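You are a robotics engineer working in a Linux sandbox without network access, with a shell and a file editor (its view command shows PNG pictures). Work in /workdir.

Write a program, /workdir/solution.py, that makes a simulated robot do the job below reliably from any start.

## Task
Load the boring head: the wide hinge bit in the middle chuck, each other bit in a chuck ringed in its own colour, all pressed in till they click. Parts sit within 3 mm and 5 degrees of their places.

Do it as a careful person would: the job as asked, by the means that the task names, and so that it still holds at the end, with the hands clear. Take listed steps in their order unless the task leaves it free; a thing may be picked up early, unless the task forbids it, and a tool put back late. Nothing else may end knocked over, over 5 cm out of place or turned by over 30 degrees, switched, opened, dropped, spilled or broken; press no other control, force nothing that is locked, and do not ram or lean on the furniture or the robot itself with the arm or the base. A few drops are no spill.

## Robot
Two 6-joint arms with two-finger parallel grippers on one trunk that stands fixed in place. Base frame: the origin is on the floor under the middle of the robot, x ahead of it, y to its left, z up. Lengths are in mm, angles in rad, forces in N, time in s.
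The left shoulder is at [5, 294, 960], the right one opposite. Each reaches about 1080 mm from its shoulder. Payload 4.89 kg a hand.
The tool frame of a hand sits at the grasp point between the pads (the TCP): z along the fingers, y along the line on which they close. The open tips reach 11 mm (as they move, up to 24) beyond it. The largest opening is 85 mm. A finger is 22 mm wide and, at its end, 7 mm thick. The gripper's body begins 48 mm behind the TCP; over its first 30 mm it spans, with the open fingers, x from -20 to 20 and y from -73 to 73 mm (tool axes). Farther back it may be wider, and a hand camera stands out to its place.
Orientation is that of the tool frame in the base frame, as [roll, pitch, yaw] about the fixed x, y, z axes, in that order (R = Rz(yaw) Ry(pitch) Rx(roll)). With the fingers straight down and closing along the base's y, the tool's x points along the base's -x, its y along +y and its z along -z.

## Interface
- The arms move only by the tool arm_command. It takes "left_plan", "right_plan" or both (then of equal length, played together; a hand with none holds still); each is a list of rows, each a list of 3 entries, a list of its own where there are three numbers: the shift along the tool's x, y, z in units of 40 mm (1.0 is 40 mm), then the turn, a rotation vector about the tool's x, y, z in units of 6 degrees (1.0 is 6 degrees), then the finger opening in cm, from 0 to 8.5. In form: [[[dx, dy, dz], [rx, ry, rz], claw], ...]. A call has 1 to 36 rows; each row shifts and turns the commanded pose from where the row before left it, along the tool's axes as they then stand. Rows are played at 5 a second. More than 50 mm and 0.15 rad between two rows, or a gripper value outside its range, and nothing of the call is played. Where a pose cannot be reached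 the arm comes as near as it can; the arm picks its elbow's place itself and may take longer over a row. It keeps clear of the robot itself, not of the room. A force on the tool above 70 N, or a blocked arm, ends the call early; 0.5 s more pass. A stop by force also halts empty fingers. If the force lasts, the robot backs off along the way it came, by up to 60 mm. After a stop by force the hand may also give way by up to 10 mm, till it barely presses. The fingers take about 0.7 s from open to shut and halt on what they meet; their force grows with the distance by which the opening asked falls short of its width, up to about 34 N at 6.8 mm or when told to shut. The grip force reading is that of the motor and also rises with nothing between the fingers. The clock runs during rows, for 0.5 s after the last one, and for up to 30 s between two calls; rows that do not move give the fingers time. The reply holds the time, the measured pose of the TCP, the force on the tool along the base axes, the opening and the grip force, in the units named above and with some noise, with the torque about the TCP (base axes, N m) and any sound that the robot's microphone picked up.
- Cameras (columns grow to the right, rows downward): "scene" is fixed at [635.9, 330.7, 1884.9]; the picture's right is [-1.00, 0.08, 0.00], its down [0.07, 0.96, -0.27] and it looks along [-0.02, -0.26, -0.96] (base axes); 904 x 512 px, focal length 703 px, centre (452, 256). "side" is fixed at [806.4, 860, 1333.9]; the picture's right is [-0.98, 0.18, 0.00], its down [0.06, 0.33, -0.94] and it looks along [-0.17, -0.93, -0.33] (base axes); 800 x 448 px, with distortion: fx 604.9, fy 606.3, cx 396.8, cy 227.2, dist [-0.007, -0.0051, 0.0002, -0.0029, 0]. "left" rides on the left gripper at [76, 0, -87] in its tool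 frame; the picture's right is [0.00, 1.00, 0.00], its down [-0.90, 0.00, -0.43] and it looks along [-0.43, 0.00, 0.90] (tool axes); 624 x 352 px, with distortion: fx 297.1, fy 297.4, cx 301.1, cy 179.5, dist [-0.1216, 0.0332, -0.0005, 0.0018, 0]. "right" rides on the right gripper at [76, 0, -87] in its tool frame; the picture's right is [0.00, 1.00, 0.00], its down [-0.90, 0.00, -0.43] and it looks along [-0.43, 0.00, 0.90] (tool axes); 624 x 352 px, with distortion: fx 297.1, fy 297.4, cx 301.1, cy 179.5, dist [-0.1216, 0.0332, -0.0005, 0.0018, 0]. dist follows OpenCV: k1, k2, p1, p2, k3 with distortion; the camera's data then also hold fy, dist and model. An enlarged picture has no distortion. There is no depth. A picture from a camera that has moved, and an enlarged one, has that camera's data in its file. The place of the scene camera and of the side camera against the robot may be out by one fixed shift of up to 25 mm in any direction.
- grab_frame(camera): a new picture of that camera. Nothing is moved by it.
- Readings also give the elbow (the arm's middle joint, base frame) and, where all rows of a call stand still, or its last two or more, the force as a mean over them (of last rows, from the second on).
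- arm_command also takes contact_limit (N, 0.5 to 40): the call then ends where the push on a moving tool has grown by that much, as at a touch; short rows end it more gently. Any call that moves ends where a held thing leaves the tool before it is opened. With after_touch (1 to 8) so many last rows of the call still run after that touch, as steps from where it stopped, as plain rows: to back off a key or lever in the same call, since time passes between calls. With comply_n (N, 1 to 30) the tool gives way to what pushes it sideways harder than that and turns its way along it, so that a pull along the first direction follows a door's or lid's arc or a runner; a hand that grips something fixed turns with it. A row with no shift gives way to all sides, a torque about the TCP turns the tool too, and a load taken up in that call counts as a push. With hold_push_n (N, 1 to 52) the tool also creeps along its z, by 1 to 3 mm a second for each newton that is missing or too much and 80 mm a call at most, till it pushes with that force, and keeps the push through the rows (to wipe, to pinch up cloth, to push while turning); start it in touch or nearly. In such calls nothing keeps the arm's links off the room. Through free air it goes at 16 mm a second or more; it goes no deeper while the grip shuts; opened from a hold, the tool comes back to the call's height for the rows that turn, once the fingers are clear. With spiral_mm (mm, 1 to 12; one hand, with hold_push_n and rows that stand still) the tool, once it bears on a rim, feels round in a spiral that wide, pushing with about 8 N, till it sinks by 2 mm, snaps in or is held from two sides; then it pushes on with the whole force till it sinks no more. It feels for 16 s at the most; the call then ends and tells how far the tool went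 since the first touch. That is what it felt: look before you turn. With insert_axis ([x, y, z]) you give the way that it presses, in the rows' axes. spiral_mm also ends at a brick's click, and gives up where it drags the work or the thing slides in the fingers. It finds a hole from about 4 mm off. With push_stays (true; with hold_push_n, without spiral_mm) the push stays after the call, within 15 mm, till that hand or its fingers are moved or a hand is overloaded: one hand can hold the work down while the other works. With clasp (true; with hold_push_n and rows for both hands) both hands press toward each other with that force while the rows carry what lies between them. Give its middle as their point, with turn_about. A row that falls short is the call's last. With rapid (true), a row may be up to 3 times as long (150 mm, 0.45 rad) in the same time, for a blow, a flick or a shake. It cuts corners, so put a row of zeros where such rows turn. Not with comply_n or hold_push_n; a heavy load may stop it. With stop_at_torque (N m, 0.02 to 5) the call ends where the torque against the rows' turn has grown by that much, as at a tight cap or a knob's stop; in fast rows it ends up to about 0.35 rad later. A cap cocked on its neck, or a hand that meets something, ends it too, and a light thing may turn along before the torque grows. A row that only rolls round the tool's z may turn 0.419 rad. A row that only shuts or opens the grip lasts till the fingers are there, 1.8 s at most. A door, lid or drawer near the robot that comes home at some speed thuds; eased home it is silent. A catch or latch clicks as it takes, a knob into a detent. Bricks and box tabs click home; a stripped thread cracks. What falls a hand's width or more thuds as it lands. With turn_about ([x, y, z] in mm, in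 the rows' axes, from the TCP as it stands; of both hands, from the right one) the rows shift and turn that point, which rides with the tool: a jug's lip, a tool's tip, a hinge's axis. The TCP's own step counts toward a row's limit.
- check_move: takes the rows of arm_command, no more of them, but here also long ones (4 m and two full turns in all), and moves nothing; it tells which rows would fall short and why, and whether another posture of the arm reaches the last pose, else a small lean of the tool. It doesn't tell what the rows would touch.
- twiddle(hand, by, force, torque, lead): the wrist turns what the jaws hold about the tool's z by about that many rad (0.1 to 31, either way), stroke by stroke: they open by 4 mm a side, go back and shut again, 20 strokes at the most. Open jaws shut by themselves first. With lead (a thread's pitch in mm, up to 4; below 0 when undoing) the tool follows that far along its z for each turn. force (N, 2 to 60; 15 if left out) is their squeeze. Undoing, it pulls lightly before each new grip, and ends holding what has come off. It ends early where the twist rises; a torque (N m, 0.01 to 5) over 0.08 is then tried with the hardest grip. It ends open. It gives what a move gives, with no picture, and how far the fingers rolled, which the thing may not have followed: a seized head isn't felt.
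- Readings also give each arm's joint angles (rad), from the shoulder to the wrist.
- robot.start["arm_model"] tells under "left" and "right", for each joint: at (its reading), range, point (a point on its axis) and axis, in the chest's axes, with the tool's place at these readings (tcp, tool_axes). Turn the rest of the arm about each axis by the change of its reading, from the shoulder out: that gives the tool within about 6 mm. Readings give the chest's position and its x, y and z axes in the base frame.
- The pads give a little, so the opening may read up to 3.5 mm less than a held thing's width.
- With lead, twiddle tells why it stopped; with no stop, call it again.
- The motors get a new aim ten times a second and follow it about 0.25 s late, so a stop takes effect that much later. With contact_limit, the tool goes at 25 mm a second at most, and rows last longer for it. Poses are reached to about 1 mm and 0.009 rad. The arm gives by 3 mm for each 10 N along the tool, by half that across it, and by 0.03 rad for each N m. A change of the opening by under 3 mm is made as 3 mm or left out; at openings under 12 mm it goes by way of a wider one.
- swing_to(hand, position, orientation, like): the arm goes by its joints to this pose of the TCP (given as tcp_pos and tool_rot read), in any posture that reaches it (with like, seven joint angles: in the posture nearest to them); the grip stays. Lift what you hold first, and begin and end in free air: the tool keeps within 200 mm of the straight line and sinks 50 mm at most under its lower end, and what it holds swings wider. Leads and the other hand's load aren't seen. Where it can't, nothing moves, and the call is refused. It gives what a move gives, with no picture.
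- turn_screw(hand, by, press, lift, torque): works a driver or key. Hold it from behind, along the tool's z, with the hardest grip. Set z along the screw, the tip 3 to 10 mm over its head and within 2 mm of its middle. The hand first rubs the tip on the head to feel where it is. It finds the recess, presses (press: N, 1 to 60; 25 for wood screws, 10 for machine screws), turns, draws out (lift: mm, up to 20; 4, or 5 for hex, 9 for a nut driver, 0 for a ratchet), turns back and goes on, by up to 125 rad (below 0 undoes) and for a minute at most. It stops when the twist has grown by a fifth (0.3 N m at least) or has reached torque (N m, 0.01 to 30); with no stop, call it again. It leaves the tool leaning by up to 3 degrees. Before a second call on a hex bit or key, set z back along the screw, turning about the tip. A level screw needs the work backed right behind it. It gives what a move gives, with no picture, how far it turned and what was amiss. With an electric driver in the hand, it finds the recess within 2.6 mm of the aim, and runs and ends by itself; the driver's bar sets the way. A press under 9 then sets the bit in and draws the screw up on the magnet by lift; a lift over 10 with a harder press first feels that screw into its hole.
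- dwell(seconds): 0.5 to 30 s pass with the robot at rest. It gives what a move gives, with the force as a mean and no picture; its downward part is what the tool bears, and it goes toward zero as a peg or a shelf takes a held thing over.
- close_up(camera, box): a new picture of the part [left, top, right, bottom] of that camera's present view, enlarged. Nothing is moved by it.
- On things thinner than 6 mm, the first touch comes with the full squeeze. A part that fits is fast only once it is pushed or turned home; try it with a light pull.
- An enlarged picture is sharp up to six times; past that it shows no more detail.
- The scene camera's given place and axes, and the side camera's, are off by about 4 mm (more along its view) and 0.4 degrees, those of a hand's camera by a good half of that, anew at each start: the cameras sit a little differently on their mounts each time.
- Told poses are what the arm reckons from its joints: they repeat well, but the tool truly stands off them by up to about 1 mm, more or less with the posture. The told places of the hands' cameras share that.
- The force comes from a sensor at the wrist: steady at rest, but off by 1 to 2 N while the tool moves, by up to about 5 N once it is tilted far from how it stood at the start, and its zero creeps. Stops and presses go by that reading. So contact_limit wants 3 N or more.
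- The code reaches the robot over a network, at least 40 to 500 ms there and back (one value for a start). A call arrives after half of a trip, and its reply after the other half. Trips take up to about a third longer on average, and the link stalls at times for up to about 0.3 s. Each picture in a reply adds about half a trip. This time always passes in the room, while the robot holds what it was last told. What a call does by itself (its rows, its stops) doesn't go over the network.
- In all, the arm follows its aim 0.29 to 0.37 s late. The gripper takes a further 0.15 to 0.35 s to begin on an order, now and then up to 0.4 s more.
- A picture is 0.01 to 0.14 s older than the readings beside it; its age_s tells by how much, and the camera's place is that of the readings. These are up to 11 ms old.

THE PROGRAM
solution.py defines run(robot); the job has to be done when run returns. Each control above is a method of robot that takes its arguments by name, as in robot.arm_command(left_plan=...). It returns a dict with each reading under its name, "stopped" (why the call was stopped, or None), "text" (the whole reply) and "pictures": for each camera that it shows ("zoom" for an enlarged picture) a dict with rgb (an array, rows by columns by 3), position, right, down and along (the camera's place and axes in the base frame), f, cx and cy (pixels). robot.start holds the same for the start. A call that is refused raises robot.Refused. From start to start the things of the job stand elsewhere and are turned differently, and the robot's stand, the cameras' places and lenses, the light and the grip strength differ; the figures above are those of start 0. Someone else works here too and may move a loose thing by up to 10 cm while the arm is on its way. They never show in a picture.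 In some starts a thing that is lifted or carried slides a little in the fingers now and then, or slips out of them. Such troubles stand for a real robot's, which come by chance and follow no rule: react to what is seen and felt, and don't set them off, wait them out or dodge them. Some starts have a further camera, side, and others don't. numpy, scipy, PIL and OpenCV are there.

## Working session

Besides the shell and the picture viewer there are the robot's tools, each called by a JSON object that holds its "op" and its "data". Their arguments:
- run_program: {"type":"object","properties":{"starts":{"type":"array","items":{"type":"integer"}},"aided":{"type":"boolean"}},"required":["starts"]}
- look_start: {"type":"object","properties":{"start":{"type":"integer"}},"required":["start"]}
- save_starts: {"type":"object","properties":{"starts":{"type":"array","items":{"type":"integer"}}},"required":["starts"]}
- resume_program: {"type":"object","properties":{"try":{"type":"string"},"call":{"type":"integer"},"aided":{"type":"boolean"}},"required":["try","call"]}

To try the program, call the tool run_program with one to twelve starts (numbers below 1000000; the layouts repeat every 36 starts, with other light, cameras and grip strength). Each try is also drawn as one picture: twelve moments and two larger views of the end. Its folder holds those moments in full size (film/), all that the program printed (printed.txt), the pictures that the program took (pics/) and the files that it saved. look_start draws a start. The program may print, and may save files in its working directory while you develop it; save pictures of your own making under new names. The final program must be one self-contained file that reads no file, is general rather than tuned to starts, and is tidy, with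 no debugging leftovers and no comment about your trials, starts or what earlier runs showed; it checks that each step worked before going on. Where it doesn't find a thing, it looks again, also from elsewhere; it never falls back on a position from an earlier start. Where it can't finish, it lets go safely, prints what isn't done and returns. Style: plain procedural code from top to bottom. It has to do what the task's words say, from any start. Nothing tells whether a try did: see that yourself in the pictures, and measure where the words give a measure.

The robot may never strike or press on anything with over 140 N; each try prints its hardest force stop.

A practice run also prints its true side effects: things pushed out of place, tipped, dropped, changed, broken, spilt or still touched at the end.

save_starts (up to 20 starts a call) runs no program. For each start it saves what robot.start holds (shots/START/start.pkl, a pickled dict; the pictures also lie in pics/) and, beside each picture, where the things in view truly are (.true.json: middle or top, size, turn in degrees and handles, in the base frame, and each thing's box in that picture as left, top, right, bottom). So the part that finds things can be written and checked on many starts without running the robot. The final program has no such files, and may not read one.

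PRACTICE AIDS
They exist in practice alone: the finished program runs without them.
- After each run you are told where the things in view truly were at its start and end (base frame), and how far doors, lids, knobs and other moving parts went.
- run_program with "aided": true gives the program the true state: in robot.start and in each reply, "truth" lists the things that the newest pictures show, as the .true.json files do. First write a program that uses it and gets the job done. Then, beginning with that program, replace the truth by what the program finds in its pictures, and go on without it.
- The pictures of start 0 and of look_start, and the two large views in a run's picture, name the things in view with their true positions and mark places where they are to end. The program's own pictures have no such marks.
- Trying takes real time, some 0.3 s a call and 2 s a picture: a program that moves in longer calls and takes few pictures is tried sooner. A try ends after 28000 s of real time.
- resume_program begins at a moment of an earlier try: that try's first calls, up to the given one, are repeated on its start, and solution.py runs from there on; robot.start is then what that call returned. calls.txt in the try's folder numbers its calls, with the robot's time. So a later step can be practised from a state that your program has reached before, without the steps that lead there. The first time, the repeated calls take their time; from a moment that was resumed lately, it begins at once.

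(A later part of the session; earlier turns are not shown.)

```bash
cd /workdir; for f in src/*.py; do diff -u dev/src_v44/$(basename $f) $f; done
```

```text
--- dev/src_v44/10_head.py	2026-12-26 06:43:30.445835555 +0000
+++ src/10_head.py	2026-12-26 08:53:18.272546614 +0000
@@ -27,8 +27,8 @@
 HINGE = np.array(STEM + [(40, 5), (66, 5), (66, 16.5), (67, 17.5), (77, 17.5), (78, 16.5), (78, 0)])
 SHAPE = {"red": DOWEL, "black": DOWEL, "hinge": HINGE}
 
-# A fallen bit may lean on the rack or the head, at about one of these angles (degrees, tip up).
-LEANS = (-55, -40, -27, 27, 40, 55)
+# A fallen bit may stand on its tip or lean on something, at about one of these angles (degrees, tip up).
+LEANS = (-95, -55, -40, -27, 27, 40, 55)
 
 # The arms: TCP to wrist centre, the wrist's link, its sideways offset, the stretched arm, the last joint.
 WRIST, WRIST_LINK, WRIST_OFFSET, STRETCH, ROLL_LIMIT = 241.9, 100.0, 134.0, 813.0, 3.0
@@ -161,13 +161,18 @@
     return gaps.reshape(balls.shape[:-1]).min(-1)
 
 
-def rests_on(bit, bearers, solids):
-    """Whether the bearers hold a bit up, at its foot or on both sides of its collar, and it is deep in no solid."""
+def doubt_about(bit, bearers, solids):
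+    """How unlikely a bit is to rest here: the bearers should hold it up, at its foot or on both sides of its collar.
+
+    One end may be propped on something else, but a bit is neither all in the air nor deep in a solid.
+    """
     along = np.arange(1.5, 79, 3)
     points = bit.foot + np.outer(along, bit.axis)
     underside = points + np.outer(radius_at(bit.kind, along), unit(bit.axis[2] * bit.axis - UP))
     borne = clearance(underside[:, None], 0, bearers) < 4.5
-    return borne[along < 30].any() and (stands(bit) or borne[along > 30].any()) and clearance(points, -5, solids) > 0
+    if not borne.any() or clearance(points, -5, solids) < 0:
+        return np.inf
+    return 0.0 if borne[along < 30].any() and (stands(bit) or borne[along > 30].any()) else 0.1
 
 
 # ---------------------------------------------------------------- the arms
--- dev/src_v44/20_plan.py	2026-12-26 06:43:30.446852727 +0000
+++ src/20_plan.py	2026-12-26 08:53:18.272821664 +0000
@@ -36,7 +36,7 @@
     else:
         stations, endwise = ((30, 5),), endwise_grips(bit.kind, 39.5, 79, 5, range(-6, 7, 2))
     return [make_grip(bit.kind, station, slant, depth, flipped) for station, depth in stations
-            for slant in (55, 70, 85, 100, 115) for flipped in (False, True)] + endwise
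+            for slant in (55, 70, 85, 100, 115, 135) for flipped in (False, True)] + endwise
 
 
 def poses_holding(held, bit):
--- dev/src_v44/35_fit.py	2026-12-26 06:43:30.445950725 +0000
+++ src/35_fit.py	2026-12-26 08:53:18.272933524 +0000
@@ -226,9 +226,10 @@
     if stands(bit):
         return fit_bit(pic, bit, [shift(6 * level(0.0)), shift(6 * level(np.pi / 2))], solids)
     pivot, play = (40 - 38 * np.sign(bit.axis[2]), 8) if abs(bit.axis[2]) > 0.27 else (40, 4)
-    twists = [shift(5 * level(0.0)), shift(5 * level(np.pi / 2)), shift((2.5 if bit.kind == "hinge" else 1.5) * UP),
-              swing(UP, 6.5), swing(unit(np.cross(UP, bit.axis)), play)]
-    guesses = [make_bit(bit.kind, bit.foot + along * level(heading_of(bit.axis)), bit.axis) for along in (0, -7, 7)]
+    ahead, left = level(heading_of(bit.axis) + np.array([0, np.pi / 2]))
+    twists = [shift(5 * ahead), shift(5 * left), shift((2.5 if bit.kind == "hinge" else 1.5) * UP),
+              swing(np.cross(bit.axis, left), 6.5), swing(left, play)]
+    guesses = [make_bit(bit.kind, bit.foot + along * ahead, bit.axis) for along in (0, -7, 7)]
     return max((fit_bit(pic, guess, twists, solids, pivot) for guess in guesses), key=lambda fit: fit[1])
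 
 
--- dev/src_v44/60_job.py	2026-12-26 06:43:30.446591226 +0000
+++ src/60_job.py	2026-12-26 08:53:18.273087995 +0000
@@ -99,9 +99,10 @@
             guesses += search_lying(pic, kind, points, solids, 4)
             guesses += [search_standing(pic, kind, points, solids)] if kind != "hinge" else []
         for lean in LEANS:
-            guesses += search_lying(pic, kind, grid((job.head[0] + job.rack[0]) / 2, 200, bench), solids, 2, lean)
+            guesses += search_lying(pic, kind, grid(job.head[0], 240, bench), solids, 3, lean)
+        guesses = [(score - doubt_about(bit, fixtures, solids), bit) for score, bit in guesses]
         for score, bit in sorted(guesses, key=lambda guess: -guess[0]):
-            if rests_on(bit, fixtures, solids) and score > max([0.3] + [best - 0.7 for best, _ in found]):
+            if score > max([0.3] + [best - 0.7 for best, _ in found]):
                 bit, share = fit_loose(look(job, camera, ends_of(bit), 30), bit, solids)
                 if share > LEAST_SHARE:
                     found.append((score + share - 0.12 * misses_near(job, bit), bit))
@@ -138,17 +139,20 @@
 
 
 def measure_loose(job, bit):
-    """See from close by just where a loose bit is."""
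+    """See from close by just where a loose bit is. Returns whether it was seen."""
     solids, guesses = known_solids(job, bit), [bit]
-    pic = look(job, job.hand, ends_of(bit), 25 if stands(bit) else 45)
+    mouth = np.r_[bit.foot[:2], job.head[0][2] - 4]
+    pic = look(job, job.hand, ends_of(bit), 25 if stands(bit) and bit.foot[2] < mouth[2] - SHANK else 45)
+    if bit.foot[2] > mouth[2] - SHANK and stands(bit):
+        guesses += [make_bit(bit.kind, mouth, unit(UP + 0.22 * level(heading))) for heading in compass(6)]
     if not stands(bit):
         support = min(supports(job), key=lambda height: abs(height + 7 - ends_of(bit)[:, 2].min()))
         guesses += [search_lying(pic, bit.kind, grid(ends_of(bit).mean(0), 80, support), solids, 1)[0][1]]
     seen, share = max((fit_loose(pic, guess, solids) for guess in guesses), key=lambda fit: fit[1])
     if share < LEAST_SHARE or bit.kind not in ("hinge", bit_paint(pic, seen, solids)):
-        job.misses.append(bit.foot)
-        raise RuntimeError("the %s bit is not where it was" % bit.kind)
+        return False
     bit.foot, bit.axis = seen.foot, seen.axis
+    return True
 
 
 def measure_grip(job, wary):
@@ -193,9 +197,12 @@
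     use_hand(job, plan.hand)
     job.openings[job.hand] = min(plan.pick.opening + 25, WIDEST)
     position, axes = plan.pick.pose
-    back = min((bench_of(job) + 125 - position[2]) / -axes[2, 2], 110)
+    back = np.clip((bench_of(job) + 125 - position[2]) / -axes[2, 2], 45, 110)
     travel(job, within_reach(job, job.hand, backed(plan.pick.pose, back)))
-    measure_loose(job, bit)
+    if not measure_loose(job, bit):
+        job.misses.append(bit.foot)
+        job.blocked.append(plan.pick.pose)
+        raise RuntimeError("the %s bit is not where it was" % bit.kind)
     hold = best_hold(job, job.hand, plan.grip, bit, known_solids(job, bit), lift_for(bit))
     if hold.merit == -np.inf:
         raise RuntimeError("the %s bit cannot be taken as planned" % bit.kind)
```

```bash
cd /workdir; cat src/10_head.py src/20_plan.py
```

```text
"""Load the boring head: the hinge bit in the middle chuck, each dowel bit in a chuck of its colour.

Lengths are in mm, angles in rad unless they pass through np.radians. A pose is (position, rotation
matrix). A bit has a kind, a foot (the end of its shank) and an axis (the way from there to its tip).
The head and the rack are each (middle of the top, heading of the row).
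"""
from types import SimpleNamespace

import cv2
import numpy as np
from scipy import ndimage
from scipy.spatial.transform import Rotation

UP = np.array([0.0, 0.0, 1.0])
HANDS = ("left", "right")

# The parts. A bit is a stack of rods (from, to, radius); its profile is (distance from the foot, radius).
BENCH_GUESS = 900.0
CHUCKS, CHUCK_PITCH, CHUCK_HEIGHT, CHUCK_LENGTH = 7, 32.0, 87.0, 32.0
SLOTS, SLOT_PITCH, RACK_HEIGHT = 7, 46.0, 30.0
SHANK, BORE, DETENT = 20.0, 5.0, 7.0
DOWEL_RODS = [(0, 20, 5), (20, 40, 9), (40, 79, 4)]
HINGE_RODS = [(0, 20, 5), (20, 40, 9), (40, 66, 5), (66, 78, 17.5)]
RODS = {"red": DOWEL_RODS, "black": DOWEL_RODS, "hinge": HINGE_RODS}
STEM = [(0, 0), (0, 4), (1, 5), (20, 5), (20, 8), (21, 9), (38.5, 9), (40, 7.5)]
DOWEL = np.array(STEM + [(40, 3.5), (75, 3.5), (76, 4.2), (78, 4.2), (79, 3), (79, 0)])
HINGE = np.array(STEM + [(40, 5), (66, 5), (66, 16.5), (67, 17.5), (77, 17.5), (78, 16.5), (78, 0)])
SHAPE = {"red": DOWEL, "black": DOWEL, "hinge": HINGE}

# A fallen bit may stand on its tip or lean on something, at about one of these angles (degrees, tip up).
LEANS = (-95, -55, -40, -27, 27, 40, 55)

# The arms: TCP to wrist centre, the wrist's link, its sideways offset, the stretched arm, the last joint.
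WRIST, WRIST_LINK, WRIST_OFFSET, STRETCH, ROLL_LIMIT = 241.9, 100.0, 134.0, 813.0, 3.0
WIDEST = 85.0

# A bit may slide this far out of the fingers, so it is carried this high over the rack and the chucks.
SLIDE, HOVER = 25.0, 33.0

# Otherwise it is carried low, just over whatever may lie on the bench, and climbs at this slope.
CLUTTER, CLIMB = 30.0, 1.3

# A shank feels for its bore by dips this long, at these spots (along the hand's view, across it).
DIP = 10.5
LATTICE = [(1.45 * (along + across % 2 / 2), 1.25 * across) for along in range(-5, 6) for across in range(-3, 4)]
TAPS = np.array(sorted(LATTICE, key=lambda spot: np.hypot(spot[0], 1.6 * spot[1]))[:35])

# Edges are sought at these distances across an expected outline; a bit counts as seen if this share of it finds one.
LEAST_SHARE = 0.42
EDGE_STEP = 0.125
EDGE_OFFSETS = np.arange(-112, 113) * EDGE_STEP


# ---------------------------------------------------------------- geometry

def length(v):
    return np.linalg.norm(v, axis=-1)


def unit(v):
    return v / np.maximum(length(v), 1e-9)[..., None]


def ramp(values, zero, one):
    return np.clip((values - zero) / (one - zero), 0, 1)


def level(angle):
    """The level unit vector with this heading."""
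    return np.stack([np.cos(angle), np.sin(angle), np.zeros_like(angle, float)], -1)


def compass(count):
    """So many headings, evenly spread."""
    return np.radians(np.arange(count) * 360 / count)


def heading_of(v):
    return np.arctan2(v[..., 1], v[..., 0])


def turn(vector):
    return Rotation.from_rotvec(vector).as_matrix()


def turn_onto(start, end):
    """The least turn that takes one unit vector onto another."""
    normal = np.cross(start, end)
    return turn(unit(normal) * np.arctan2(length(normal), start @ end))


def row_of(middle, heading, count, pitch):
    return middle + np.outer((np.arange(count) - (count - 1) / 2) * pitch, level(heading))


def tip_reach(opening):
    """How far the finger tips stand beyond the TCP at this opening."""
    return np.sqrt(57.15 ** 2 - (opening / 2 - 5.5) ** 2) - 32.75


def radius_at(kind, along):
    return np.interp(along, *SHAPE[kind].T, left=0, right=0)


def make_bit(kind, foot, axis):
    return SimpleNamespace(kind=kind, foot=foot, axis=axis)


def stands(bit):
    return bit.axis[2] > 0.99


def ends_of(bit):
    return bit.foot + np.outer((0, 78), bit.axis)


def lying_bit(kind, middle, heading, support, lean=0):
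    """A bit that lies on a support, flat or leaning by so many degrees, its collar's shoulder over this middle."""
    slope = np.radians(lean + (10.7 if kind == "hinge" else 0))
    axis = level(heading) * np.cos(slope) + UP * np.sin(slope)
    rise = np.max(SHAPE[kind] @ (-np.sin(slope), np.cos(slope)))
    return make_bit(kind, np.r_[(middle - 40 * axis)[:2], support + rise], axis)


# ---------------------------------------------------------------- solids: (middle, axes, half size, round)

def block(top, heading, *size):
    return top - size[2] / 2 * UP, turn(heading * UP), np.array(size) / 2, False


def rod(foot, axis, start, end, radius):
    return foot + (start + end) / 2 * axis, turn_onto(UP, axis), np.array([radius, radius, (end - start) / 2]), True


def bit_solids(bits):
    return [rod(bit.foot, bit.axis, *part) for bit in bits for part in RODS[bit.kind]]


def fixture_solids(head, rack):
    middle, heading = head
    solids = [block(middle - (CHUCK_HEIGHT + 1) * UP, heading, 3000, 3000, 300),
              block(middle - 79 * UP, heading, 320, 48, 50), block(middle - CHUCK_LENGTH * UP, heading, 240, 52, 90)]
    solids += [block(end - 29 * UP, heading, 16, 60, 90) for end in row_of(middle, heading, 2, 250)]
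    solids += [rod(chuck, UP, -60, 0, 11.5) for chuck in row_of(*head, CHUCKS, CHUCK_PITCH)]
    return solids + ([block(*rack, 330, 50, 60)] if rack else [])


def clearance(balls, radii, solids, cap=15.0):
    """For each set of balls: the least gap to the solids, up to the cap."""
    middles, radii = balls.reshape(-1, 3), np.broadcast_to(radii, balls.shape[:-1]).ravel()
    gaps, bottoms = np.full(len(middles), cap), middles[:, 2] - radii - cap
    for middle, axes, half, is_round in solids:
        extent = np.abs(axes) @ half
        near = np.flatnonzero(bottoms < middle[2] + extent[2])
        near = near[np.abs(middles[near, 0] - middle[0]) < extent[0] + radii[near] + cap]
        out = np.abs((middles[near] - middle) @ axes)
        if is_round:
            out[:, 0], out[:, 1] = length(out[:, :2]), -1e3
        out -= half
        gaps[near] = np.minimum(gaps[near], length(np.maximum(out, 0)) + np.minimum(out.max(1), 0) - radii[near])
    return gaps.reshape(balls.shape[:-1]).min(-1)


def doubt_about(bit, bearers, solids):
    """How unlikely a bit is to rest here: the bearers should hold it up, at its foot or on both sides of its collar.

    One end may be propped on something else, but a bit is neither all in the air nor deep in a solid.
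    """
    along = np.arange(1.5, 79, 3)
    points = bit.foot + np.outer(along, bit.axis)
    underside = points + np.outer(radius_at(bit.kind, along), unit(bit.axis[2] * bit.axis - UP))
    borne = clearance(underside[:, None], 0, bearers) < 4.5
    if not borne.any() or clearance(points, -5, solids) < 0:
        return np.inf
    return 0.0 if borne[along < 30].any() and (stands(bit) or borne[along > 30].any()) else 0.1


# ---------------------------------------------------------------- the arms

def posture(job, hand, positions, ways):
    """For a tool that points these ways: its x at zero roll, the wrist's joints, and the reach to spare."""
    side = 1 if hand == "right" else -1
    centres = positions - WRIST * ways
    spans = centres - job.bases[hand]
    skews = side * np.arcsin(np.minimum(WRIST_OFFSET / length(spans[:, :2]), 1))
    normals = level(heading_of(spans) + np.pi / 2 - skews)
    backs = unit(np.cross(normals, ways))
    second = centres + WRIST_LINK * backs
    first = second - side * WRIST_OFFSET * normals
    spare = np.minimum(STRETCH - length(first - job.bases[hand]), 400 * (0.93 - np.abs((ways * normals).sum(-1))))
    return backs, np.stack([first, second], 1), spare


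def roll_of(backs, axes):
    return np.arctan2((np.cross(backs, axes[..., 0]) * axes[..., 2]).sum(-1), (backs * axes[..., 0]).sum(-1))


def reach_to_spare(job, hand, positions, axes):
    """Roughly how many mm each pose is short of the limits of the arm."""
    backs, _, spare = posture(job, hand, positions, axes[..., 2])
    return np.minimum(spare, 150 * (ROLL_LIMIT - np.abs(roll_of(backs, axes))))


def within_reach(job, hand, pose):
    """The pose, drawn toward the shoulder if the arm is too short for it."""
    short = max(10 - reach_to_spare(job, hand, pose[0][None], pose[1][None])[0], 0)
    return pose[0] + short * unit((job.bases[hand] - pose[0]) * (1, 1, 0)), pose[1]


def hand_balls(opening):
    """Balls (x, y, z, radius) in the tool frame that outline the fingers, body, camera and wrist."""
    tip, face = tip_reach(opening), opening / 2
    half = [(x, face + out, tip - back, 0) for back in (0, 3, 7, 13, 19, 25, 31, 37)
            for x in np.linspace(-1, 1, 5) * (11 if back else 8.5) for out in (0, 13 if back > 6 else 7.5)]
    half += [(x, face + out, tip - back, 0) for x in (-15, -5, 5, 15) for out, back in ((20, 38), (34, 42), (34, 55))]
    half += [(x, 12 + part * (face - 2), part * (tip + 12) - 52, 2) for x in (-18, 0, 18) for part in (0, 0.5, 1)]
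    half += [(0, 18, -68, 22), (0, 38, -68, 22), (0, min(face + 24, 56), -62, 20)]
    body = [(0, 0, z, 48) for z in range(-115, -300, -35)] + [(-42, 0, -103, 27), (79, 0, -100, 30), (55, 0, -118, 20)]
    return np.vstack([half, np.array(half) * (1, -1, 1, 1), body])


def held_balls(held, slide):
    """Balls that enclose a bit given in the tool frame, even if it slides this far out of the fingers."""
    return np.array([np.r_[held.foot + along * held.axis, radius] for start, end, radius in RODS[held.kind]
                     for along in np.linspace(start + 4 - slide, end - 4, 6)])


def hand_clearance(job, hand, positions, axes, balls, solids):
    """For each pose: the least gap between the solids and the hand or wrist."""
    joints = posture(job, hand, positions, axes[..., 2])[1]
    placed = positions[:, None] + balls[:, :3] @ axes.transpose(0, 2, 1)
    return clearance(np.concatenate([placed, joints], 1), np.r_[balls[:, 3], 65, 65], solids)


# ---------------------------------------------------------------- planning

def make_grip(kind, station, slant, depth, flipped=False):
    """The bit in the tool frame, with the point at this station that deep between the pads.

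    The slant is the angle between the fingers and the way to the foot. Unless the grip is flipped,
    the hand's camera is on the side of the foot.
    """
    width = 2 * next(radius for _, end, radius in RODS[kind] if station < end)
    axis = np.array([np.sin(np.radians(slant)) * (1 if flipped else -1), 0, -np.cos(np.radians(slant))])
    held = make_bit(kind, (tip_reach(width) - depth) * UP - station * axis, axis)
    return SimpleNamespace(held=held, width=width)


def loading_grips(bit):
    """Grips to load a bit by: the hinge bit's disc, or a flute with the pads just over the collar."""
    if bit.kind == "hinge":
        return [make_grip("hinge", 72, slant, 10) for slant in range(20, 80, 10)]
    lowest, depth, slants = (42, 10, range(30, 70, 10)) if stands(bit) else (46, 5, (55, 65, 75))
    return [make_grip(bit.kind, lowest + (depth, 10) @ level(np.radians(slant))[:2], slant, depth) for slant in slants]


def endwise_grips(kind, station, width, depth, asides):
    """Grips that close along the bit's axis, which lies that deep between the pads and that far to one side."""
    reach = tip_reach(width) - depth
    return [SimpleNamespace(held=make_bit(kind, (aside, 0, reach) - station * axis, axis), width=width)
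            for axis in (level(np.pi / 2), level(-np.pi / 2)) for aside in asides]


def shifting_grips(bit):
    """Grips to move a bit by: its collar, the disc's rim or faces, or a dowel bit's two ends."""
    if bit.kind == "hinge":
        stations, endwise = ((72, 10), (36, 6)), endwise_grips("hinge", 72, 12, -7.5, (0, -5, 5))
    else:
        stations, endwise = ((30, 5),), endwise_grips(bit.kind, 39.5, 79, 5, range(-6, 7, 2))
    return [make_grip(bit.kind, station, slant, depth, flipped) for station, depth in stations
            for slant in (55, 70, 85, 100, 115, 135) for flipped in (False, True)] + endwise


def poses_holding(held, bit):
    """The poses of the tool, all round the bit's axis, in which the held bit is at this bit's place."""
    axes = turn(compass(72)[:, None] * bit.axis) @ turn_onto(held.axis, bit.axis)
    return bit.foot - axes @ held.foot, axes


def merit(job, hand, positions, axes, opening, solids, rise, leeway=0.0):
    """How good each pose is to come to, to open the fingers in and to rise from; -inf where it will not do."""
    stages = positions, positions + rise * UP, positions - 45 * axes[..., 2]
    spare = np.min([reach_to_spare(job, hand, stage, axes) for stage in stages], 0)
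    tilts = np.arccos(np.clip(-axes[:, 2, 2], -1, 1))
    rolls = roll_of(posture(job, hand, positions, axes[..., 2])[0], axes)
    merits = -30 / (np.maximum(spare, 0) + 8) - 0.3 * np.abs(rolls) - 2 * np.abs(axes[:, 2, 1]) - 2.5 * tilts ** 2
    for position, frame in job.blocked:
        merits -= 10 * (length(positions - position) < 25) * ramp(length(axes[..., 2] - frame[:, 2]), 0.6, 0.1)
    merits[(spare < 0) | (tilts > np.radians(78))] = -np.inf
    gaps, balls = np.full(len(merits), np.inf), hand_balls(opening)
    for back in (0, 12, 30, 60, 95):
        fit = np.flatnonzero((merits > -np.inf) & (gaps > 1.5))
        backed = positions[fit] - back * axes[fit, :, 2]
        gaps[fit] = np.minimum(gaps[fit], hand_clearance(job, hand, backed, axes[fit], balls, solids) + leeway)
    return np.where(gaps > 1.5, merits - 14 / np.maximum(gaps, 1), -np.inf)


def best_hold(job, hand, grip, bit, solids, rise):
    """The best way to have the fingers in this grip round a bit at this place. Only a loose bit is granted leeway."""
    positions, axes = poses_holding(grip.held, bit)
    leeway = job.leeway * any(bit is other for other in job.loose)
    options = []
    for play in np.minimum((14, 8), WIDEST - grip.width):
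        opening = grip.width + play
        merits = merit(job, hand, positions, axes, opening, solids, rise, leeway) - 14 / play
        best = merits.argmax()
        options.append(SimpleNamespace(merit=merits[best], pose=(positions[best], axes[best]), opening=opening))
    return max(options, key=lambda option: option.merit)


def known_solids(job, but=None):
    bits = [bit for bit in [*job.loose, *job.placed.values()] if bit is not but]
    return fixture_solids(job.head, job.rack) + bit_solids(bits) if job.head else []


def lift_for(bit):
    return SHANK + HOVER if stands(bit) else 25


def seat_of(job, kind, chuck):
    return make_bit(kind, row_of(*job.head, CHUCKS, CHUCK_PITCH)[chuck] - SHANK * UP, UP)


def loading_options(job, bit, chuck):
    """The hands and grips that can seat this bit, each with its merit."""
    seat = seat_of(job, bit.kind, chuck)
    solids = known_solids(job, bit)
    options = [(hand, grip, best_hold(job, hand, grip, seat, solids, SHANK + HOVER).merit - 0.7 * (hand != job.hand))
               for hand in HANDS for grip in loading_grips(bit)]
    return [option for option in options if option[2] > -np.inf]


def plan_loading(job, bit, options, solids):
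    """The best of these hands and grips to take the bit with, or None."""
    plans = []
    for hand, grip, seating in options:
        pick = best_hold(job, hand, grip, bit, solids, lift_for(bit))
        plans.append(SimpleNamespace(merit=pick.merit + seating, hand=hand, grip=grip, pick=pick))
    return max((plan for plan in plans if plan.merit > -np.inf), key=lambda plan: plan.merit, default=None)


def plan_shifting(job, bit, options, targets):
    """How to lay a bit down at one of the targets, at best one that it can be loaded from; or None."""
    solids = known_solids(job, bit)
    picks = [(hand, grip, best_hold(job, hand, grip, bit, solids, 25))
             for hand in HANDS for grip in shifting_grips(bit)]
    picks = sorted((pick for pick in picks if pick[2].merit > -np.inf), key=lambda pick: -pick[2].merit)[:12]
    plans = []
    for target in targets:
        loading = plan_loading(job, target, options, solids)
        # Where no target allows loading, one with the disc turned toward the robot is a step on the way.
        worth = loading.merit if loading else -50 - 10 * target.axis @ unit(target.foot * (1, 1, 0))
        plans.append(SimpleNamespace(merit=worth - length(target.foot - bit.foot) / 150, target=target))
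    best = None
    for plan in sorted(plans, key=lambda plan: -plan.merit):
        for hand, grip, pick in picks:
            if best is None or plan.merit + pick.merit - 1.5 > best.merit:
                place = best_hold(job, hand, grip, plan.target, solids, 25)
                total = plan.merit + pick.merit + place.merit
                if total > (best.merit if best else -np.inf):
                    best = SimpleNamespace(merit=total, hand=hand, grip=grip, pick=pick, target=plan.target)
    return best


def line(start, goal, step):
    """Poses from one to another, at most a row apart."""
    twist = Rotation.from_matrix(goal[1] @ start[1].T).as_rotvec()
    count = int(max(length(goal[0] - start[0]) / step, length(twist) / 0.1)) + 1
    return [(start[0] + part * (goal[0] - start[0]), turn(part * twist) @ start[1])
            for part in np.arange(1, count + 1) / count]


def progress(positions, axes, lever):
    """How far each of these poses is along the way; a turn counts as its arc at this radius."""
    turns = Rotation.from_matrix(axes[1:] @ axes[:-1].transpose(0, 2, 1)).magnitude()
    return np.r_[0, np.cumsum(np.maximum(length(np.diff(positions, axis=0)), lever * turns))]


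def thinned(positions, axes, step, swivel=0.11):
    """Of closely spaced poses, those after the first that lie this step or this turn apart."""
    rows = progress(positions, axes, step / swivel) / step
    marks = np.searchsorted(rows, np.linspace(0, rows[-1], int(rows[-1]) + 2)[1:-1])
    return [(positions[mark], axes[mark]) for mark in [*marks, -1]]


def sweep(job, hand, start, goal, lead, bow=0.0):
    """Closely spaced poses from one to another that keep the last joint within its range.

    A point that lies the lead behind the TCP goes straight, or bows this far out to the left.
    """
    positions, axes = np.array([start[0], goal[0]]), np.array([start[1], goal[1]])
    rolls = roll_of(posture(job, hand, positions, axes[..., 2])[0], axes)
    part = np.linspace(0, 1, 400)[:, None]
    ways = (1 - part) * axes[0, :, 2] + part * axes[1, :, 2]
    places = (1 - part) * positions[0] + part * positions[1] + lead * (unit(ways) - ways) * (1, 1, 0)
    places += bow * np.sin(np.pi * part) * np.cross(UP, unit(positions[1] - positions[0]))
    ways, roll = unit(ways), (1 - part) * rolls[0] + part * rolls[1]
    backs = posture(job, hand, places, ways)[0]
    sides = np.cos(roll) * backs + np.sin(roll) * np.cross(ways, backs)
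    return places, np.stack([sides, np.cross(ways, sides), ways], -1)


def detour(job, hand, pose, height, backing, pulling):
    """The pose raised to this height and, in step with that, drawn back along the fingers and toward the shoulder."""
    position, axes = pose
    aside = (pulling * unit(job.bases[hand] - position) - backing * axes[:, 2]) * (1, 1, 0)
    return position + max(height - position[2], 0) * (UP + aside), axes


def route(job, hand, start, goal, balls, solids):
    """The lowest and straightest way between two poses that keeps well clear of the solids, or None."""
    def margin(poses):
        positions, axes = map(np.array, zip(*poses))
        if reach_to_spare(job, hand, positions, axes).min() < -4:
            return -np.inf
        room = np.minimum(length(positions - start[0]), length(positions - goal[0]))
        wanted = np.minimum(10, min(ends, 6) - 1 + room / 6)
        return np.min(hand_clearance(job, hand, positions, axes, balls, solids) - wanted)

    best, best_margin = None, -5
    low, high = sorted((start[0][2], goal[0][2]))
    ends = hand_clearance(job, hand, *map(np.array, zip(start, goal)), balls, solids).min()
    shapes = [(rise, lead, *aside) for rise in np.arange(0, high - low + 150, 15.0) for lead in np.linspace(0, WRIST, 4)
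              for aside in ((0, 0), (0.5, 0), (1, 0), (0, 0.6), (0.3, 1.2))]
    for rise, lead, *aside in sorted(shapes, key=lambda shape: shape[0] * (1 + sum(shape[2:]) / 2) + shape[1] / 3):
        first, last = (detour(job, hand, pose, low + rise, *aside) for pose in (start, goal))
        legs = [line(start, first, 25), thinned(*sweep(job, hand, first, last, lead), 30), line(last, goal, 20)]
        path = [pose for leg in legs for pose in leg + leg[-1:]]
        if margin(path) > best_margin:
            least = margin([pose for pair in zip([start] + path, path) for pose in line(*pair, 7)])
            if least > best_margin:
                best, best_margin = path, least
        if best_margin > 0:
            break
    return best


def drop_risk(job, path):
    """Roughly how likely the held bit is to leave the bench if it slips, summed over these poses."""
    middles = np.array([ends_of(in_room(job.grip.held, pose)).mean(0) for pose in path])
    inland = np.array([cv2.pointPolygonTest(job.outline, (x, y), True) for x, y, _ in middles])
    return np.sum(0.04 + ramp(inland, 60 + 1.2 * np.maximum(middles[:, 2] - bench_of(job), 0), -30) ** 2)


def low_route(job, hand, start, goal, balls, solids):
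    """The safest way for a held bit, or None: inside the bench's edges, and only as high as it has to be."""
    solids = solids + [block(np.array([0, 0, bench_of(job) + CLUTTER]), 0.0, 3000, 3000, 300)]
    paths = []
    for lead, bow in [(lead, bow) for lead in (0, WRIST / 2) for bow in range(-120, 121, 30)]:
        positions, axes = map(np.array, zip(start, *thinned(*sweep(job, hand, start, goal, lead, bow), 6, 0.025)))
        positions[1:-1, 2] = min(start[0][2], goal[0][2])
        low = np.arange(len(positions))
        while len(low):
            low = low[hand_clearance(job, hand, positions[low], axes[low], balls, solids) < 10]
            positions[low, 2] += 4
        along = progress(positions * (1, 1, 0), axes, 150)
        positions[:, 2] = (positions[:, 2] - CLIMB * np.abs(along[:, None] - along)).max(1)
        if reach_to_spare(job, hand, positions, axes).min() > -4:
            first, last = (positions[0], axes[0]), (positions[-1], axes[-1])
            paths.append(line(start, first, 20) + thinned(positions, axes, 20) + [last] + line(last, goal, 20) + [goal])
    return min(paths, key=lambda path: drop_risk(job, path), default=None)
```

```bash
cd /workdir; cat src/30_vision.py src/35_fit.py
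```

```text
# ---------------------------------------------------------------- pictures

def project(pic, points):
    """Pixel places of points; those behind the camera land far outside the picture."""
    d = np.asarray(points, float) - pic["position"]
    depth = np.maximum(d @ pic["along"], 1e-3)
    x, y = np.clip(d @ pic["right"] / depth, -1.6, 1.6), np.clip(d @ pic["down"] / depth, -1.6, 1.6)
    if "dist" in pic:
        k1, k2, p1, p2, k3 = pic["dist"]
        r2 = x * x + y * y
        k = 1 + r2 * (k1 + r2 * (k2 + r2 * k3))
        x, y = (x * k + 2 * p1 * x * y + p2 * (r2 + 2 * x * x),
                y * k + 2 * p2 * x * y + p1 * (r2 + 2 * y * y))
    return np.stack([x * pic["f"] + pic["cx"] - 0.5, y * pic.get("fy", pic["f"]) + pic["cy"] - 0.5], -1)


def in_picture(pic, pixels, border=1):
    return ((pixels >= border) & (pixels < np.array(pic["rgb"].shape[1::-1]) - 1 - border)).all(-1)


def sample(image, pixels):
    pixels = np.asarray(pixels, np.float32)
    return cv2.remap(image, pixels[..., 0], pixels[..., 1], cv2.INTER_LINEAR, borderMode=cv2.BORDER_REPLICATE)


def pixels_per_mm(pic, point):
    return pic["f"] / np.linalg.norm(point - pic["position"])


def grid(middle, half, z):
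    """The points of a level square at 1 mm steps; the first index runs along x."""
    steps = np.arange(-half, half + 1.0)
    return np.stack(np.broadcast_arrays(middle[0] + steps[:, None], middle[1] + steps[None, :], z), -1)


def top_view(pic, points):
    """The picture's colours at the points of a grid, and which of these it shows."""
    middle = points[len(points) // 2, len(points) // 2]
    image = cv2.GaussianBlur(pic["rgb"], (0, 0), max(0.3, 0.4 * pixels_per_mm(pic, middle)))
    pixels = project(pic, points)
    return sample(image, pixels), in_picture(pic, pixels)


def disc(radius):
    steps = np.arange(-int(radius), int(radius) + 1)
    return (np.hypot(steps[:, None], steps[None, :]) <= radius).astype(np.uint8)


def disc_mean(image, radius):
    return cv2.filter2D(image.astype(np.float32), -1, disc(radius) / disc(radius).sum())


def shifted(image, offset):
    """The image read at this offset from each of its places."""
    matrix = np.float32([[1, 0, -offset[1]], [0, 1, -offset[0]]])
    return cv2.warpAffine(image, matrix, image.shape[::-1], flags=cv2.INTER_NEAREST)


def ring_values(image, radius):
    return np.array([shifted(image, radius * level(a)) for a in compass(12)])


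def white_gains(pic, head):
    """The gains of the three channels that make the top of the head's case grey."""
    points = row_of(*head, 200, 1.0)[:, None] + np.outer(np.arange(-18, 19), level(head[1] + np.pi / 2))
    colours = sample(pic["rgb"], project(pic, points - CHUCK_LENGTH * UP)).reshape(-1, 3) + 1
    lit = colours[colours[:, 1] >= np.percentile(colours[:, 1], 40)]
    return np.median(lit[:, 1:2] / lit, 0)


def redness(rgb):
    return (rgb[..., 0] - rgb[..., 1:].max(-1)) / (rgb[..., 0] + 25)


def wood_level(rgb, shown):
    """The brightness of the bench's wood in the green channel."""
    wood = shown & (rgb[..., 0] > 1.12 * rgb[..., 2]) & (redness(rgb) < 0.25)
    return float(np.percentile(rgb[..., 1][wood], 70)) if wood.sum() > 200 else 200.0


def dimness(rgb, wood):
    """1 on red or black paint and in holes, 0 on wood."""
    return ramp(rgb[..., 1] / wood, 0.58, 0.33).astype(np.float32)


def best_row(response, points, count, pitch):
    """Score, middle and heading of the row of evenly spaced peaks in a response over a grid."""
    response = cv2.GaussianBlur(cv2.dilate(response.astype(np.float32), disc(2)), (0, 0), 1.2)
    best = (-np.inf, None, None)
    for heading in np.radians(np.arange(-90, 90, 1.0)):
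        total = sum(shifted(response, p) for p in row_of(np.zeros(3), heading, count, pitch)) / count
        place = np.unravel_index(total.argmax(), total.shape)
        if total[place] > best[0]:
            best = (float(total[place]), points[place], heading)
    return best


def bore_response(pic, points):
    """Over a grid on the chucks' tops: how like a dark bore in a bright face."""
    rgb, shown = top_view(pic, points)
    light = np.log(rgb.max(-1) + 12)
    return ramp(np.sort(ring_values(disc_mean(light, 1), 7.5), 0)[1] - disc_mean(light, 3), 0, 0.7) * shown


def search_head(pic, middle, half, bench):
    points = grid(middle, half, bench + CHUCK_HEIGHT)
    return best_row(bore_response(pic, points), points, CHUCKS, CHUCK_PITCH)


def slot_responses(pic, points):
    """Over a grid: how like the underside of an upright dowel bit's collar, how like an empty hole, and how red."""
    rgb, shown = top_view(pic, points)
    wood = wood_level(rgb, shown)
    collar = [top_view(pic, points + rise * UP)[0] for rise in (2, 10, 18)]
    bit = np.mean([ring_values(dimness(layer, wood), 6.7).mean(0) for layer in collar], 0)
    bit = bit - 1.2 * np.maximum(ring_values(dimness(rgb, wood), 14).mean(0) - 0.15, 0)
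    red = disc_mean(np.mean([redness(layer) for layer in collar], 0), 7)
    light = np.log(rgb[..., 1] + 12)
    hole = (np.sort(ring_values(light, 8.5), 0)[2] - disc_mean(light, 3)) / 0.7
    return np.clip(bit, 0, 1) * shown, np.clip(hole, 0, 1) * shown, red


def search_rack(pic, middle, half, bench):
    """The rack's row of slots, each with a standing bit or an empty hole: score, rack, and the kind in each slot."""
    points = grid(middle, half, bench + RACK_HEIGHT)
    bit, hole, red = slot_responses(pic, points)
    score, middle, heading = best_row(np.maximum(bit, hole), points, SLOTS, SLOT_PITCH)
    # Holes in the bench may carry the row on: the rack is the stretch of it with the same wood round each slot.
    slots = row_of(middle, heading, SLOTS + 4, SLOT_PITCH)
    bit, hole, red = ([(image * (length(points - slot) < 5)).max() for slot in slots] for image in (bit, hole, red))
    rounds = sample(pic["rgb"], project(pic, slots[:, None] + 19 * level(compass(36))))
    tints = np.array([np.median(redness(rgb[rgb[:, 1] >= np.median(rgb[:, 1])])) for rgb in rounds])
    alike = ramp(np.abs(tints - np.median(tints[2:-2])), 0.055, 0.015)
    first = np.convolve(np.maximum(bit, hole) * (1 + alike), np.ones(SLOTS), "valid").argmax()
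    kinds = [None if full < 0.5 else "red" if tint > 0.25 else "black" for full, tint in zip(bit, red)]
    return score, (slots[first + SLOTS // 2], heading), kinds[first:first + SLOTS]


def hidden_from(eye, points, solids):
    """Which points of a grid these solids hide from this eye."""
    hidden, z = np.zeros(points.shape[:2], np.uint8), points[0, 0, 2]
    for middle, axes, half, is_round in solids:
        rim = level(compass(8)) if is_round else np.sign(level(compass(4) + np.pi / 4))
        corners = middle + (np.vstack([rim + UP, rim - UP]) * half) @ axes.T
        if z < corners[:, 2].max() < eye[2] - 10:
            shadow = eye + (corners - eye) * ((eye[2] - z) / (eye[2] - np.maximum(corners[:, 2:], z)))
            cv2.fillConvexPoly(hidden, cv2.convexHull(np.round(shadow - points[0, 0])[:, 1::-1].astype(np.int32)), 1)
    return hidden > 0


def search_lying(pic, kind, points, solids, count, lean=0):
    """The likeliest places of a bit that lies on this grid, flat or leaning, as (score, bit)."""
    model = lying_bit(kind, np.zeros(3), 0.0, 0.0, lean)
    # Each part: stations along the bit, what it is made of, offsets across it, and its weight.
    parts = [((5, 14), "shank", (0,), 0.75), ((25, 30, 35), "paint", (-4, 4), 1.0), ((46, 53, 60), "paint", (0,), 1.5),
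             ((72,), "disc", (-12, -6, 0, 6, 12), 1.0) if kind == "hinge" else ((67, 72), "paint", (0,), 1.0)]
    probes = []
    for stations, stuff, offsets, weight in parts:
        layer = points + (model.foot[2] + np.mean(stations) * model.axis[2]) * UP
        rgb, shown = top_view(pic, layer)
        shown &= ~hidden_from(pic["position"], layer, solids)
        wood = wood_level(rgb, shown)
        dim, dark = dimness(rgb, wood), dimness(rgb, 0.7 * wood)
        warmth = (rgb[..., 0] - rgb[..., 2]) / (rgb.max(-1) + 25)
        plain, grey = ramp(warmth, -0.35, -0.2), ramp(warmth, 0.22, 0.1)
        red = ramp(redness(rgb), 0.25, 0.45)
        likeness = {"paint": red if kind == "red" else dark * (1 - red), "shank": grey * (1 - dark),
                    "disc": np.maximum(dim, grey)}[stuff]
        inside = disc_mean(np.where(shown, likeness * plain, 0.5), 2)
        outside = disc_mean(np.where(shown, plain * (1 - np.maximum(dark, grey * (0.3 + 0.7 * dim))), 0.7), 2)
        for along in stations:
            probes += [(inside, along, across, weight) for across in offsets]
            probes += [(outside, along, side * (radius_at(kind, along) + 5), 0.75) for side in (-1, 1)]
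        if stuff != "paint":
            probes.append((outside, -6 if stuff == "shank" else 91, 0, 1.0))
    total = sum(probe[3] for probe in probes)
    found = []
    for heading in compass(60):
        ahead, left = level(heading) * model.axis[0], level(heading + np.pi / 2)
        score = sum(weight / total * shifted(image, (along - 40) * ahead + across * left)
                    for image, along, across, weight in probes)
        place = np.unravel_index(score.argmax(), score.shape)
        found.append((float(score[place]), lying_bit(kind, points[place], heading, points[place][2], lean)))
    best = []
    for score, bit in sorted(found, key=lambda entry: -entry[0]):
        if all(length(bit.foot - other.foot) > 25 for _, other in best):
            best.append((score, bit))
    return best[:count]


def search_standing(pic, kind, points, solids):
    """The likeliest place of a dowel bit that stands on its foot on this grid, as (score, bit)."""
    bit, _, red = slot_responses(pic, points + SHANK * UP)
    score = bit * ((red > 0.25) == (kind == "red")) * ~hidden_from(pic["position"], points + 30 * UP, solids)
    place = np.unravel_index(score.argmax(), score.shape)
    return float(score[place]), make_bit(kind, points[place], UP)


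def bare_bench(pic, points, head, solids):
    """Over a grid on the bench: the biggest patch as warm in colour as the wood round the head, or paler in glare."""
    rgb, shown = top_view(pic, points)
    shown &= ~hidden_from(pic["position"], points, solids) & (redness(rgb) < 0.2)
    light, warmth = rgb[..., 1], disc_mean(rgb[..., 0] - rgb[..., 2], 2)
    wood = shown & (length((points - head[0])[..., :2]) < 150) & (warmth > 0.1 * (light + 40))
    if wood.sum() < 500:
        return np.zeros(shown.shape, np.uint8)
    light, warmth = light / np.median(light[wood]), warmth / np.median(warmth[wood])
    bare = shown & (light > 0.65) & (warmth * np.maximum(light, 1) ** 3 > 0.7) & (warmth < 1.5 * light)
    patches, _ = ndimage.label(ndimage.binary_opening(bare, disc(5)))
    return np.uint8(patches == 1 + np.bincount(patches.ravel(), minlength=2)[1:].argmax())


def bench_outline(pic, head, solids):
    """The corners of the bench's top, as far as it is seen round the head."""
    points = grid(head[0], 400, head[0][2] - CHUCK_HEIGHT)
    seen = np.vstack([points[bare_bench(pic, points, head, solids) > 0], circles(head[0][None], 120)[0]])
    return cv2.convexHull(np.float32(seen[:, :2]))


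def free_places(pic, bit, head, solids):
    """Places for a bit to lie on bare bench, well inside its edges; a few for each heading."""
    bench = head[0][2] - CHUCK_HEIGHT
    points = grid((head[0] + bit.foot) / 2, 300, bench)
    patch = bare_bench(pic, points, head, solids)
    if not patch.any():
        return []
    top = cv2.fillConvexPoly(np.zeros_like(patch), cv2.convexHull(cv2.findNonZero(patch)), 1)
    room, inland = (np.float32(ndimage.distance_transform_edt(area)) for area in (patch, top))
    far = length(points - bit.foot) / 25 + np.maximum(length(points[..., :2]) - 820, 0) / 12
    places = []
    for heading in compass(18):
        ahead, left = level(heading), level(heading + np.pi / 2)
        least = np.min([shifted(room, along * ahead + across * left) for along, across in
                        ((-40, 0), (-25, 0), (-10, -10), (-10, 10), (10, 0), (32, 0), (32, -20), (32, 20))], 0)
        exposed = sum(np.maximum(80 - shifted(inland, along * ahead), 0) for along in (-32, 32)) / 10
        score = np.where(least > 9, np.minimum(least, 20) - far - exposed, -np.inf)
        for _ in range(2):
            place = np.unravel_index(score.argmax(), score.shape)
            if score[place] > -np.inf:
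                places.append(lying_bit(bit.kind, points[place], heading, bench))
            score[length(points - points[place]) < 60] = -np.inf
    return places


# ---------------------------------------------------------------- fitting outlines to edges

def bit_outline(kind, foot, axis, eye):
    """Points and tangents of the outline that a bit shows to this eye."""
    profile = SHAPE[kind]
    sight = eye - foot
    toward = unit(sight - (sight @ axis) * axis)
    aside = np.cross(axis, toward)
    points, tangents = [], []
    for (start, radius), (end, _) in zip(profile, profile[1:]):
        if end - start > 1.9:
            lean = np.arccos(min(radius / max(sight @ toward, 1e-6), 1.0))
            for side in (-1, 1):
                along = np.arange(start + 1, end - 0.5, 1.0 if radius > 4 else 2.5)[:, None]
                points.append(foot + along * axis + radius * (np.cos(lean) * toward + side * np.sin(lean) * aside))
                tangents.append(np.broadcast_to(side * axis, points[-1].shape))
    steps = np.diff(profile, axis=0)
    for (along, radius), before, after in zip(profile[1:], steps, steps[1:]):
        angles = np.linspace(0, 2 * np.pi, int(6 * radius), endpoint=False)[:, None]
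        out = np.cos(angles) * toward + np.sin(angles) * aside
        rim = foot + along * axis + radius * out
        faces = [((eye - rim) * (step[0] * out - step[1] * axis)).sum(-1) > 0 for step in (before, after)]
        points.append(rim[faces[0] != faces[1]])
        tangents.append((np.cross(axis, out) * np.where(faces[0], -1, 1)[:, None])[faces[0] != faces[1]])
    points, tangents = np.concatenate(points), np.concatenate(tangents)
    rays = points[:, None] + unit(eye - points)[:, None] * np.arange(1.0, 70.0, 1.5)[:, None] - foot
    along = rays @ axis
    free = (np.linalg.norm(rays - along[..., None] * axis, axis=-1) > radius_at(kind, along) - 0.2).all(1)
    return points[free], tangents[free]


def circles(middles, radius):
    """Points and tangents of level circles."""
    angles = compass(24)
    return ((middles[:, None] + radius * level(angles)).reshape(-1, 3),
            np.tile(level(angles + np.pi / 2), (len(middles), 1)))


def edge_profiles(pic, points, tangents, motions):
    """For each outline point in view: the edges across it, and how far each motion moves it across."""
    pixels = project(pic, points)
    keep = in_picture(pic, pixels, 3)
    points, tangents, pixels, motions = points[keep], tangents[keep], pixels[keep], motions[:, keep]
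    if not keep.any():
        return np.zeros((0, len(EDGE_OFFSETS))), np.zeros((0, len(motions)))
    scale = pixels_per_mm(pic, points.mean(0))
    ahead = unit(project(pic, points + 0.1 * tangents) - pixels)
    across = ahead[:, ::-1] * (1, -1)
    moves = ((project(pic, points + 0.01 * motions) - pixels) * across).sum(-1).T * 100 / scale
    image = cv2.GaussianBlur(pic["rgb"], (0, 0), max(0.6, 0.15 * scale))
    line = pixels[:, None] + across[:, None] * (EDGE_OFFSETS * scale)[:, None]
    colours = sum(sample(image, line + ahead[:, None] * step * scale) for step in (-1.0, -0.5, 0.0, 0.5, 1.0)) / 5
    slopes = ndimage.gaussian_filter1d(colours, 0.2 / EDGE_STEP, axis=1, order=1) / EDGE_STEP
    peaks = length(slopes) == ndimage.maximum_filter1d(length(slopes), 5, axis=1)
    slope = length(slopes / np.sqrt(colours + 4)) * max(0.5, 1.75 / scale)
    return peaks * slope ** 2 / (slope ** 2 + 1.5 ** 2), moves


def fit_outline(pic, outline, origin, axes, twists, shrinking=0.5):
    """Move a pose so that its outline lies on the edges in a picture.

    outline(origin, axes) gives points and tangents. Each twist (shift, turn about the origin) is a
    way in which the pose may be off, and how far; blur may also shrink the outline all round.
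    Returns the pose and the share of the outline that found an edge.
    """
    rng = np.random.default_rng(0)
    twists = np.array(twists, float).reshape(-1, 6)
    count = len(twists) + 1
    done, share = np.zeros(count), 0.0
    for spread, widths in ((0.55, (1.6, 1.2, 0.9, 0.6)), (0.15, (0.7, 0.5, 0.35)), (0.05, (0.35, 0.25, 0.25, 0.25))):
        points, tangents = outline(origin, axes)
        motions = twists[:, None, :3] + np.cross(twists[:, None, 3:], points - origin)
        edges, moves = edge_profiles(pic, points, tangents, motions)
        if len(edges) < 40:
            return origin, axes, 0.0
        moves = np.c_[moves, np.full(len(moves), shrinking)]
        best, cover = np.zeros(count), np.eye(count) * spread ** 2
        for width in widths:
            taps = np.arange(-int(3 * width / EDGE_STEP), int(3 * width / EDGE_STEP) + 1)
            near = np.max([np.roll(edges, tap, 1) * np.exp(-0.5 * (tap * EDGE_STEP / width) ** 2) for tap in taps], 0)
            tries = np.vstack([best, rng.multivariate_normal(best, cover, 4000 if spread > 0.5 else 1000)])
            steps = np.round((tries @ moves.T + done[-1] * shrinking) / EDGE_STEP).astype(int)
            cells = np.clip(steps + len(EDGE_OFFSETS) // 2, 0, len(EDGE_OFFSETS) - 1)
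            shares = near[np.arange(len(near)), cells].mean(1)
            order = np.argsort(0.03 * ((tries + done) ** 2).sum(1) - shares)
            best, share = tries[order[0]], shares[order[0]]
            cover = 2 * np.cov(tries[order[:40]].T) + np.eye(count) * 1e-5
        done += best
        origin, axes = origin + best[:-1] @ twists[:, :3], turn(best[:-1] @ twists[:, 3:]) @ axes
    return origin, axes, float(share)


def shift(vector):
    return np.r_[vector, 0, 0, 0]


def swing(axis, degrees):
    return np.r_[0, 0, 0, np.radians(degrees) * axis]


def in_sight(points, eye, solids, margin=-0.5):
    rays = points[:, None] + unit(eye - points)[:, None] * np.arange(1.0, 130.0, 4.0)[:, None]
    return clearance(rays, 0, solids, 2.0) > margin


def fit_bit(pic, bit, twists, solids, pivot=40.0):
    """Fit a bit, turning it about a point this far along it. Returns the bit and the fit's share."""
    def outline(origin, way):
        points, tangents = bit_outline(bit.kind, origin - pivot * way, way, pic["position"])
        seen = in_sight(points, pic["position"], solids)
        return points[seen], tangents[seen]
    origin, axis, share = fit_outline(pic, outline, bit.foot + pivot * bit.axis, bit.axis, twists)
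    return make_bit(bit.kind, origin - pivot * axis, axis), share


def fit_loose(pic, bit, solids):
    """Fit a bit that stands upright at a known height, one that lies, or one that leans with its lower end set down."""
    if stands(bit):
        return fit_bit(pic, bit, [shift(6 * level(0.0)), shift(6 * level(np.pi / 2))], solids)
    pivot, play = (40 - 38 * np.sign(bit.axis[2]), 8) if abs(bit.axis[2]) > 0.27 else (40, 4)
    ahead, left = level(heading_of(bit.axis) + np.array([0, np.pi / 2]))
    twists = [shift(5 * ahead), shift(5 * left), shift((2.5 if bit.kind == "hinge" else 1.5) * UP),
              swing(np.cross(bit.axis, left), 6.5), swing(left, play)]
    guesses = [make_bit(bit.kind, bit.foot + along * ahead, bit.axis) for along in (0, -7, 7)]
    return max((fit_bit(pic, guess, twists, solids, pivot) for guess in guesses), key=lambda fit: fit[1])


def fit_head(pic, head, reach):
    """Fit the row of bores. Returns the head and the fit's share."""
    def outline(middle, way):
        return circles(row_of(middle, heading_of(way), CHUCKS, CHUCK_PITCH), BORE)
    twists = [shift(reach * way) for way in np.eye(3)] + [swing(UP, reach / 3)]
    middle, way, share = fit_outline(pic, outline, head[0], level(head[1]), twists)
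    return (middle, heading_of(way)), share


def fit_rack(pic, rack, filled):
    """Fit the row of slots, each with a standing bit or an empty hole. Returns the rack and the fit's share."""
    def outline(middle, way):
        parts = [bit_outline("red", slot - SHANK * UP, UP, pic["position"]) if full else circles(slot[None], BORE)
                 for slot, full in zip(row_of(middle, heading_of(way), SLOTS, SLOT_PITCH), filled)]
        points, tangents = (np.concatenate(part) for part in zip(*parts))
        return points[points[:, 2] > middle[2] - 0.1], tangents[points[:, 2] > middle[2] - 0.1]
    twists = [shift(4 * level(0.0)), shift(4 * level(np.pi / 2)), swing(UP, 2)]
    middle, way, share = fit_outline(pic, outline, rack[0], level(rack[1]), twists)
    return (middle, heading_of(way)), share


def fit_fingers(pic, pose, opening):
    """Fit the edges of the two pads. Returns where the picture puts the TCP, and the fit's share."""
    tip, points, tangents = tip_reach(opening), [], []
    for y in (-opening / 2, opening / 2):
        points += [(x, y, tip) for x in np.arange(-7, 7.5)] + [(-11, y, tip - back) for back in np.arange(5, 20)]
        points += [(8.4, y + np.sign(y) * out, tip) for out in np.arange(2, 7, 0.5)]
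        tangents += [(1, 0, 0)] * 15 + [(0, 0, 1)] * 15 + [(0, 1, 0)] * 10

    def outline(origin, axes):
        return origin + np.array(points) @ axes.T, np.array(tangents) @ axes.T
    position, _, share = fit_outline(pic, outline, *pose, [shift(5 * way) for way in np.eye(3)], shrinking=0)
    return position, share


def paint_at(pic, points):
    colours = sample(pic["rgb"], project(pic, points[None]))
    return "red" if np.mean(redness(colours) > 0.25) > 0.3 else "black"


def ring_paint(pic, chuck):
    """The colour of a chuck's ring, on the side that faces the camera."""
    facing = heading_of(pic["position"] - chuck) + np.radians(np.arange(-80, 81, 10.0))
    return paint_at(pic, np.vstack([chuck + 11.5 * level(facing) - depth * UP for depth in (3, 5, 7)]))


def bit_paint(pic, bit, solids):
    """The colour of a dowel bit, where nothing hides it."""
    points = bit.foot + np.outer(np.arange(24.0, 72.0), bit.axis)
    return paint_at(pic, np.vstack([points[-1], points[in_sight(points, pic["position"], solids, 1.5)]]))
```

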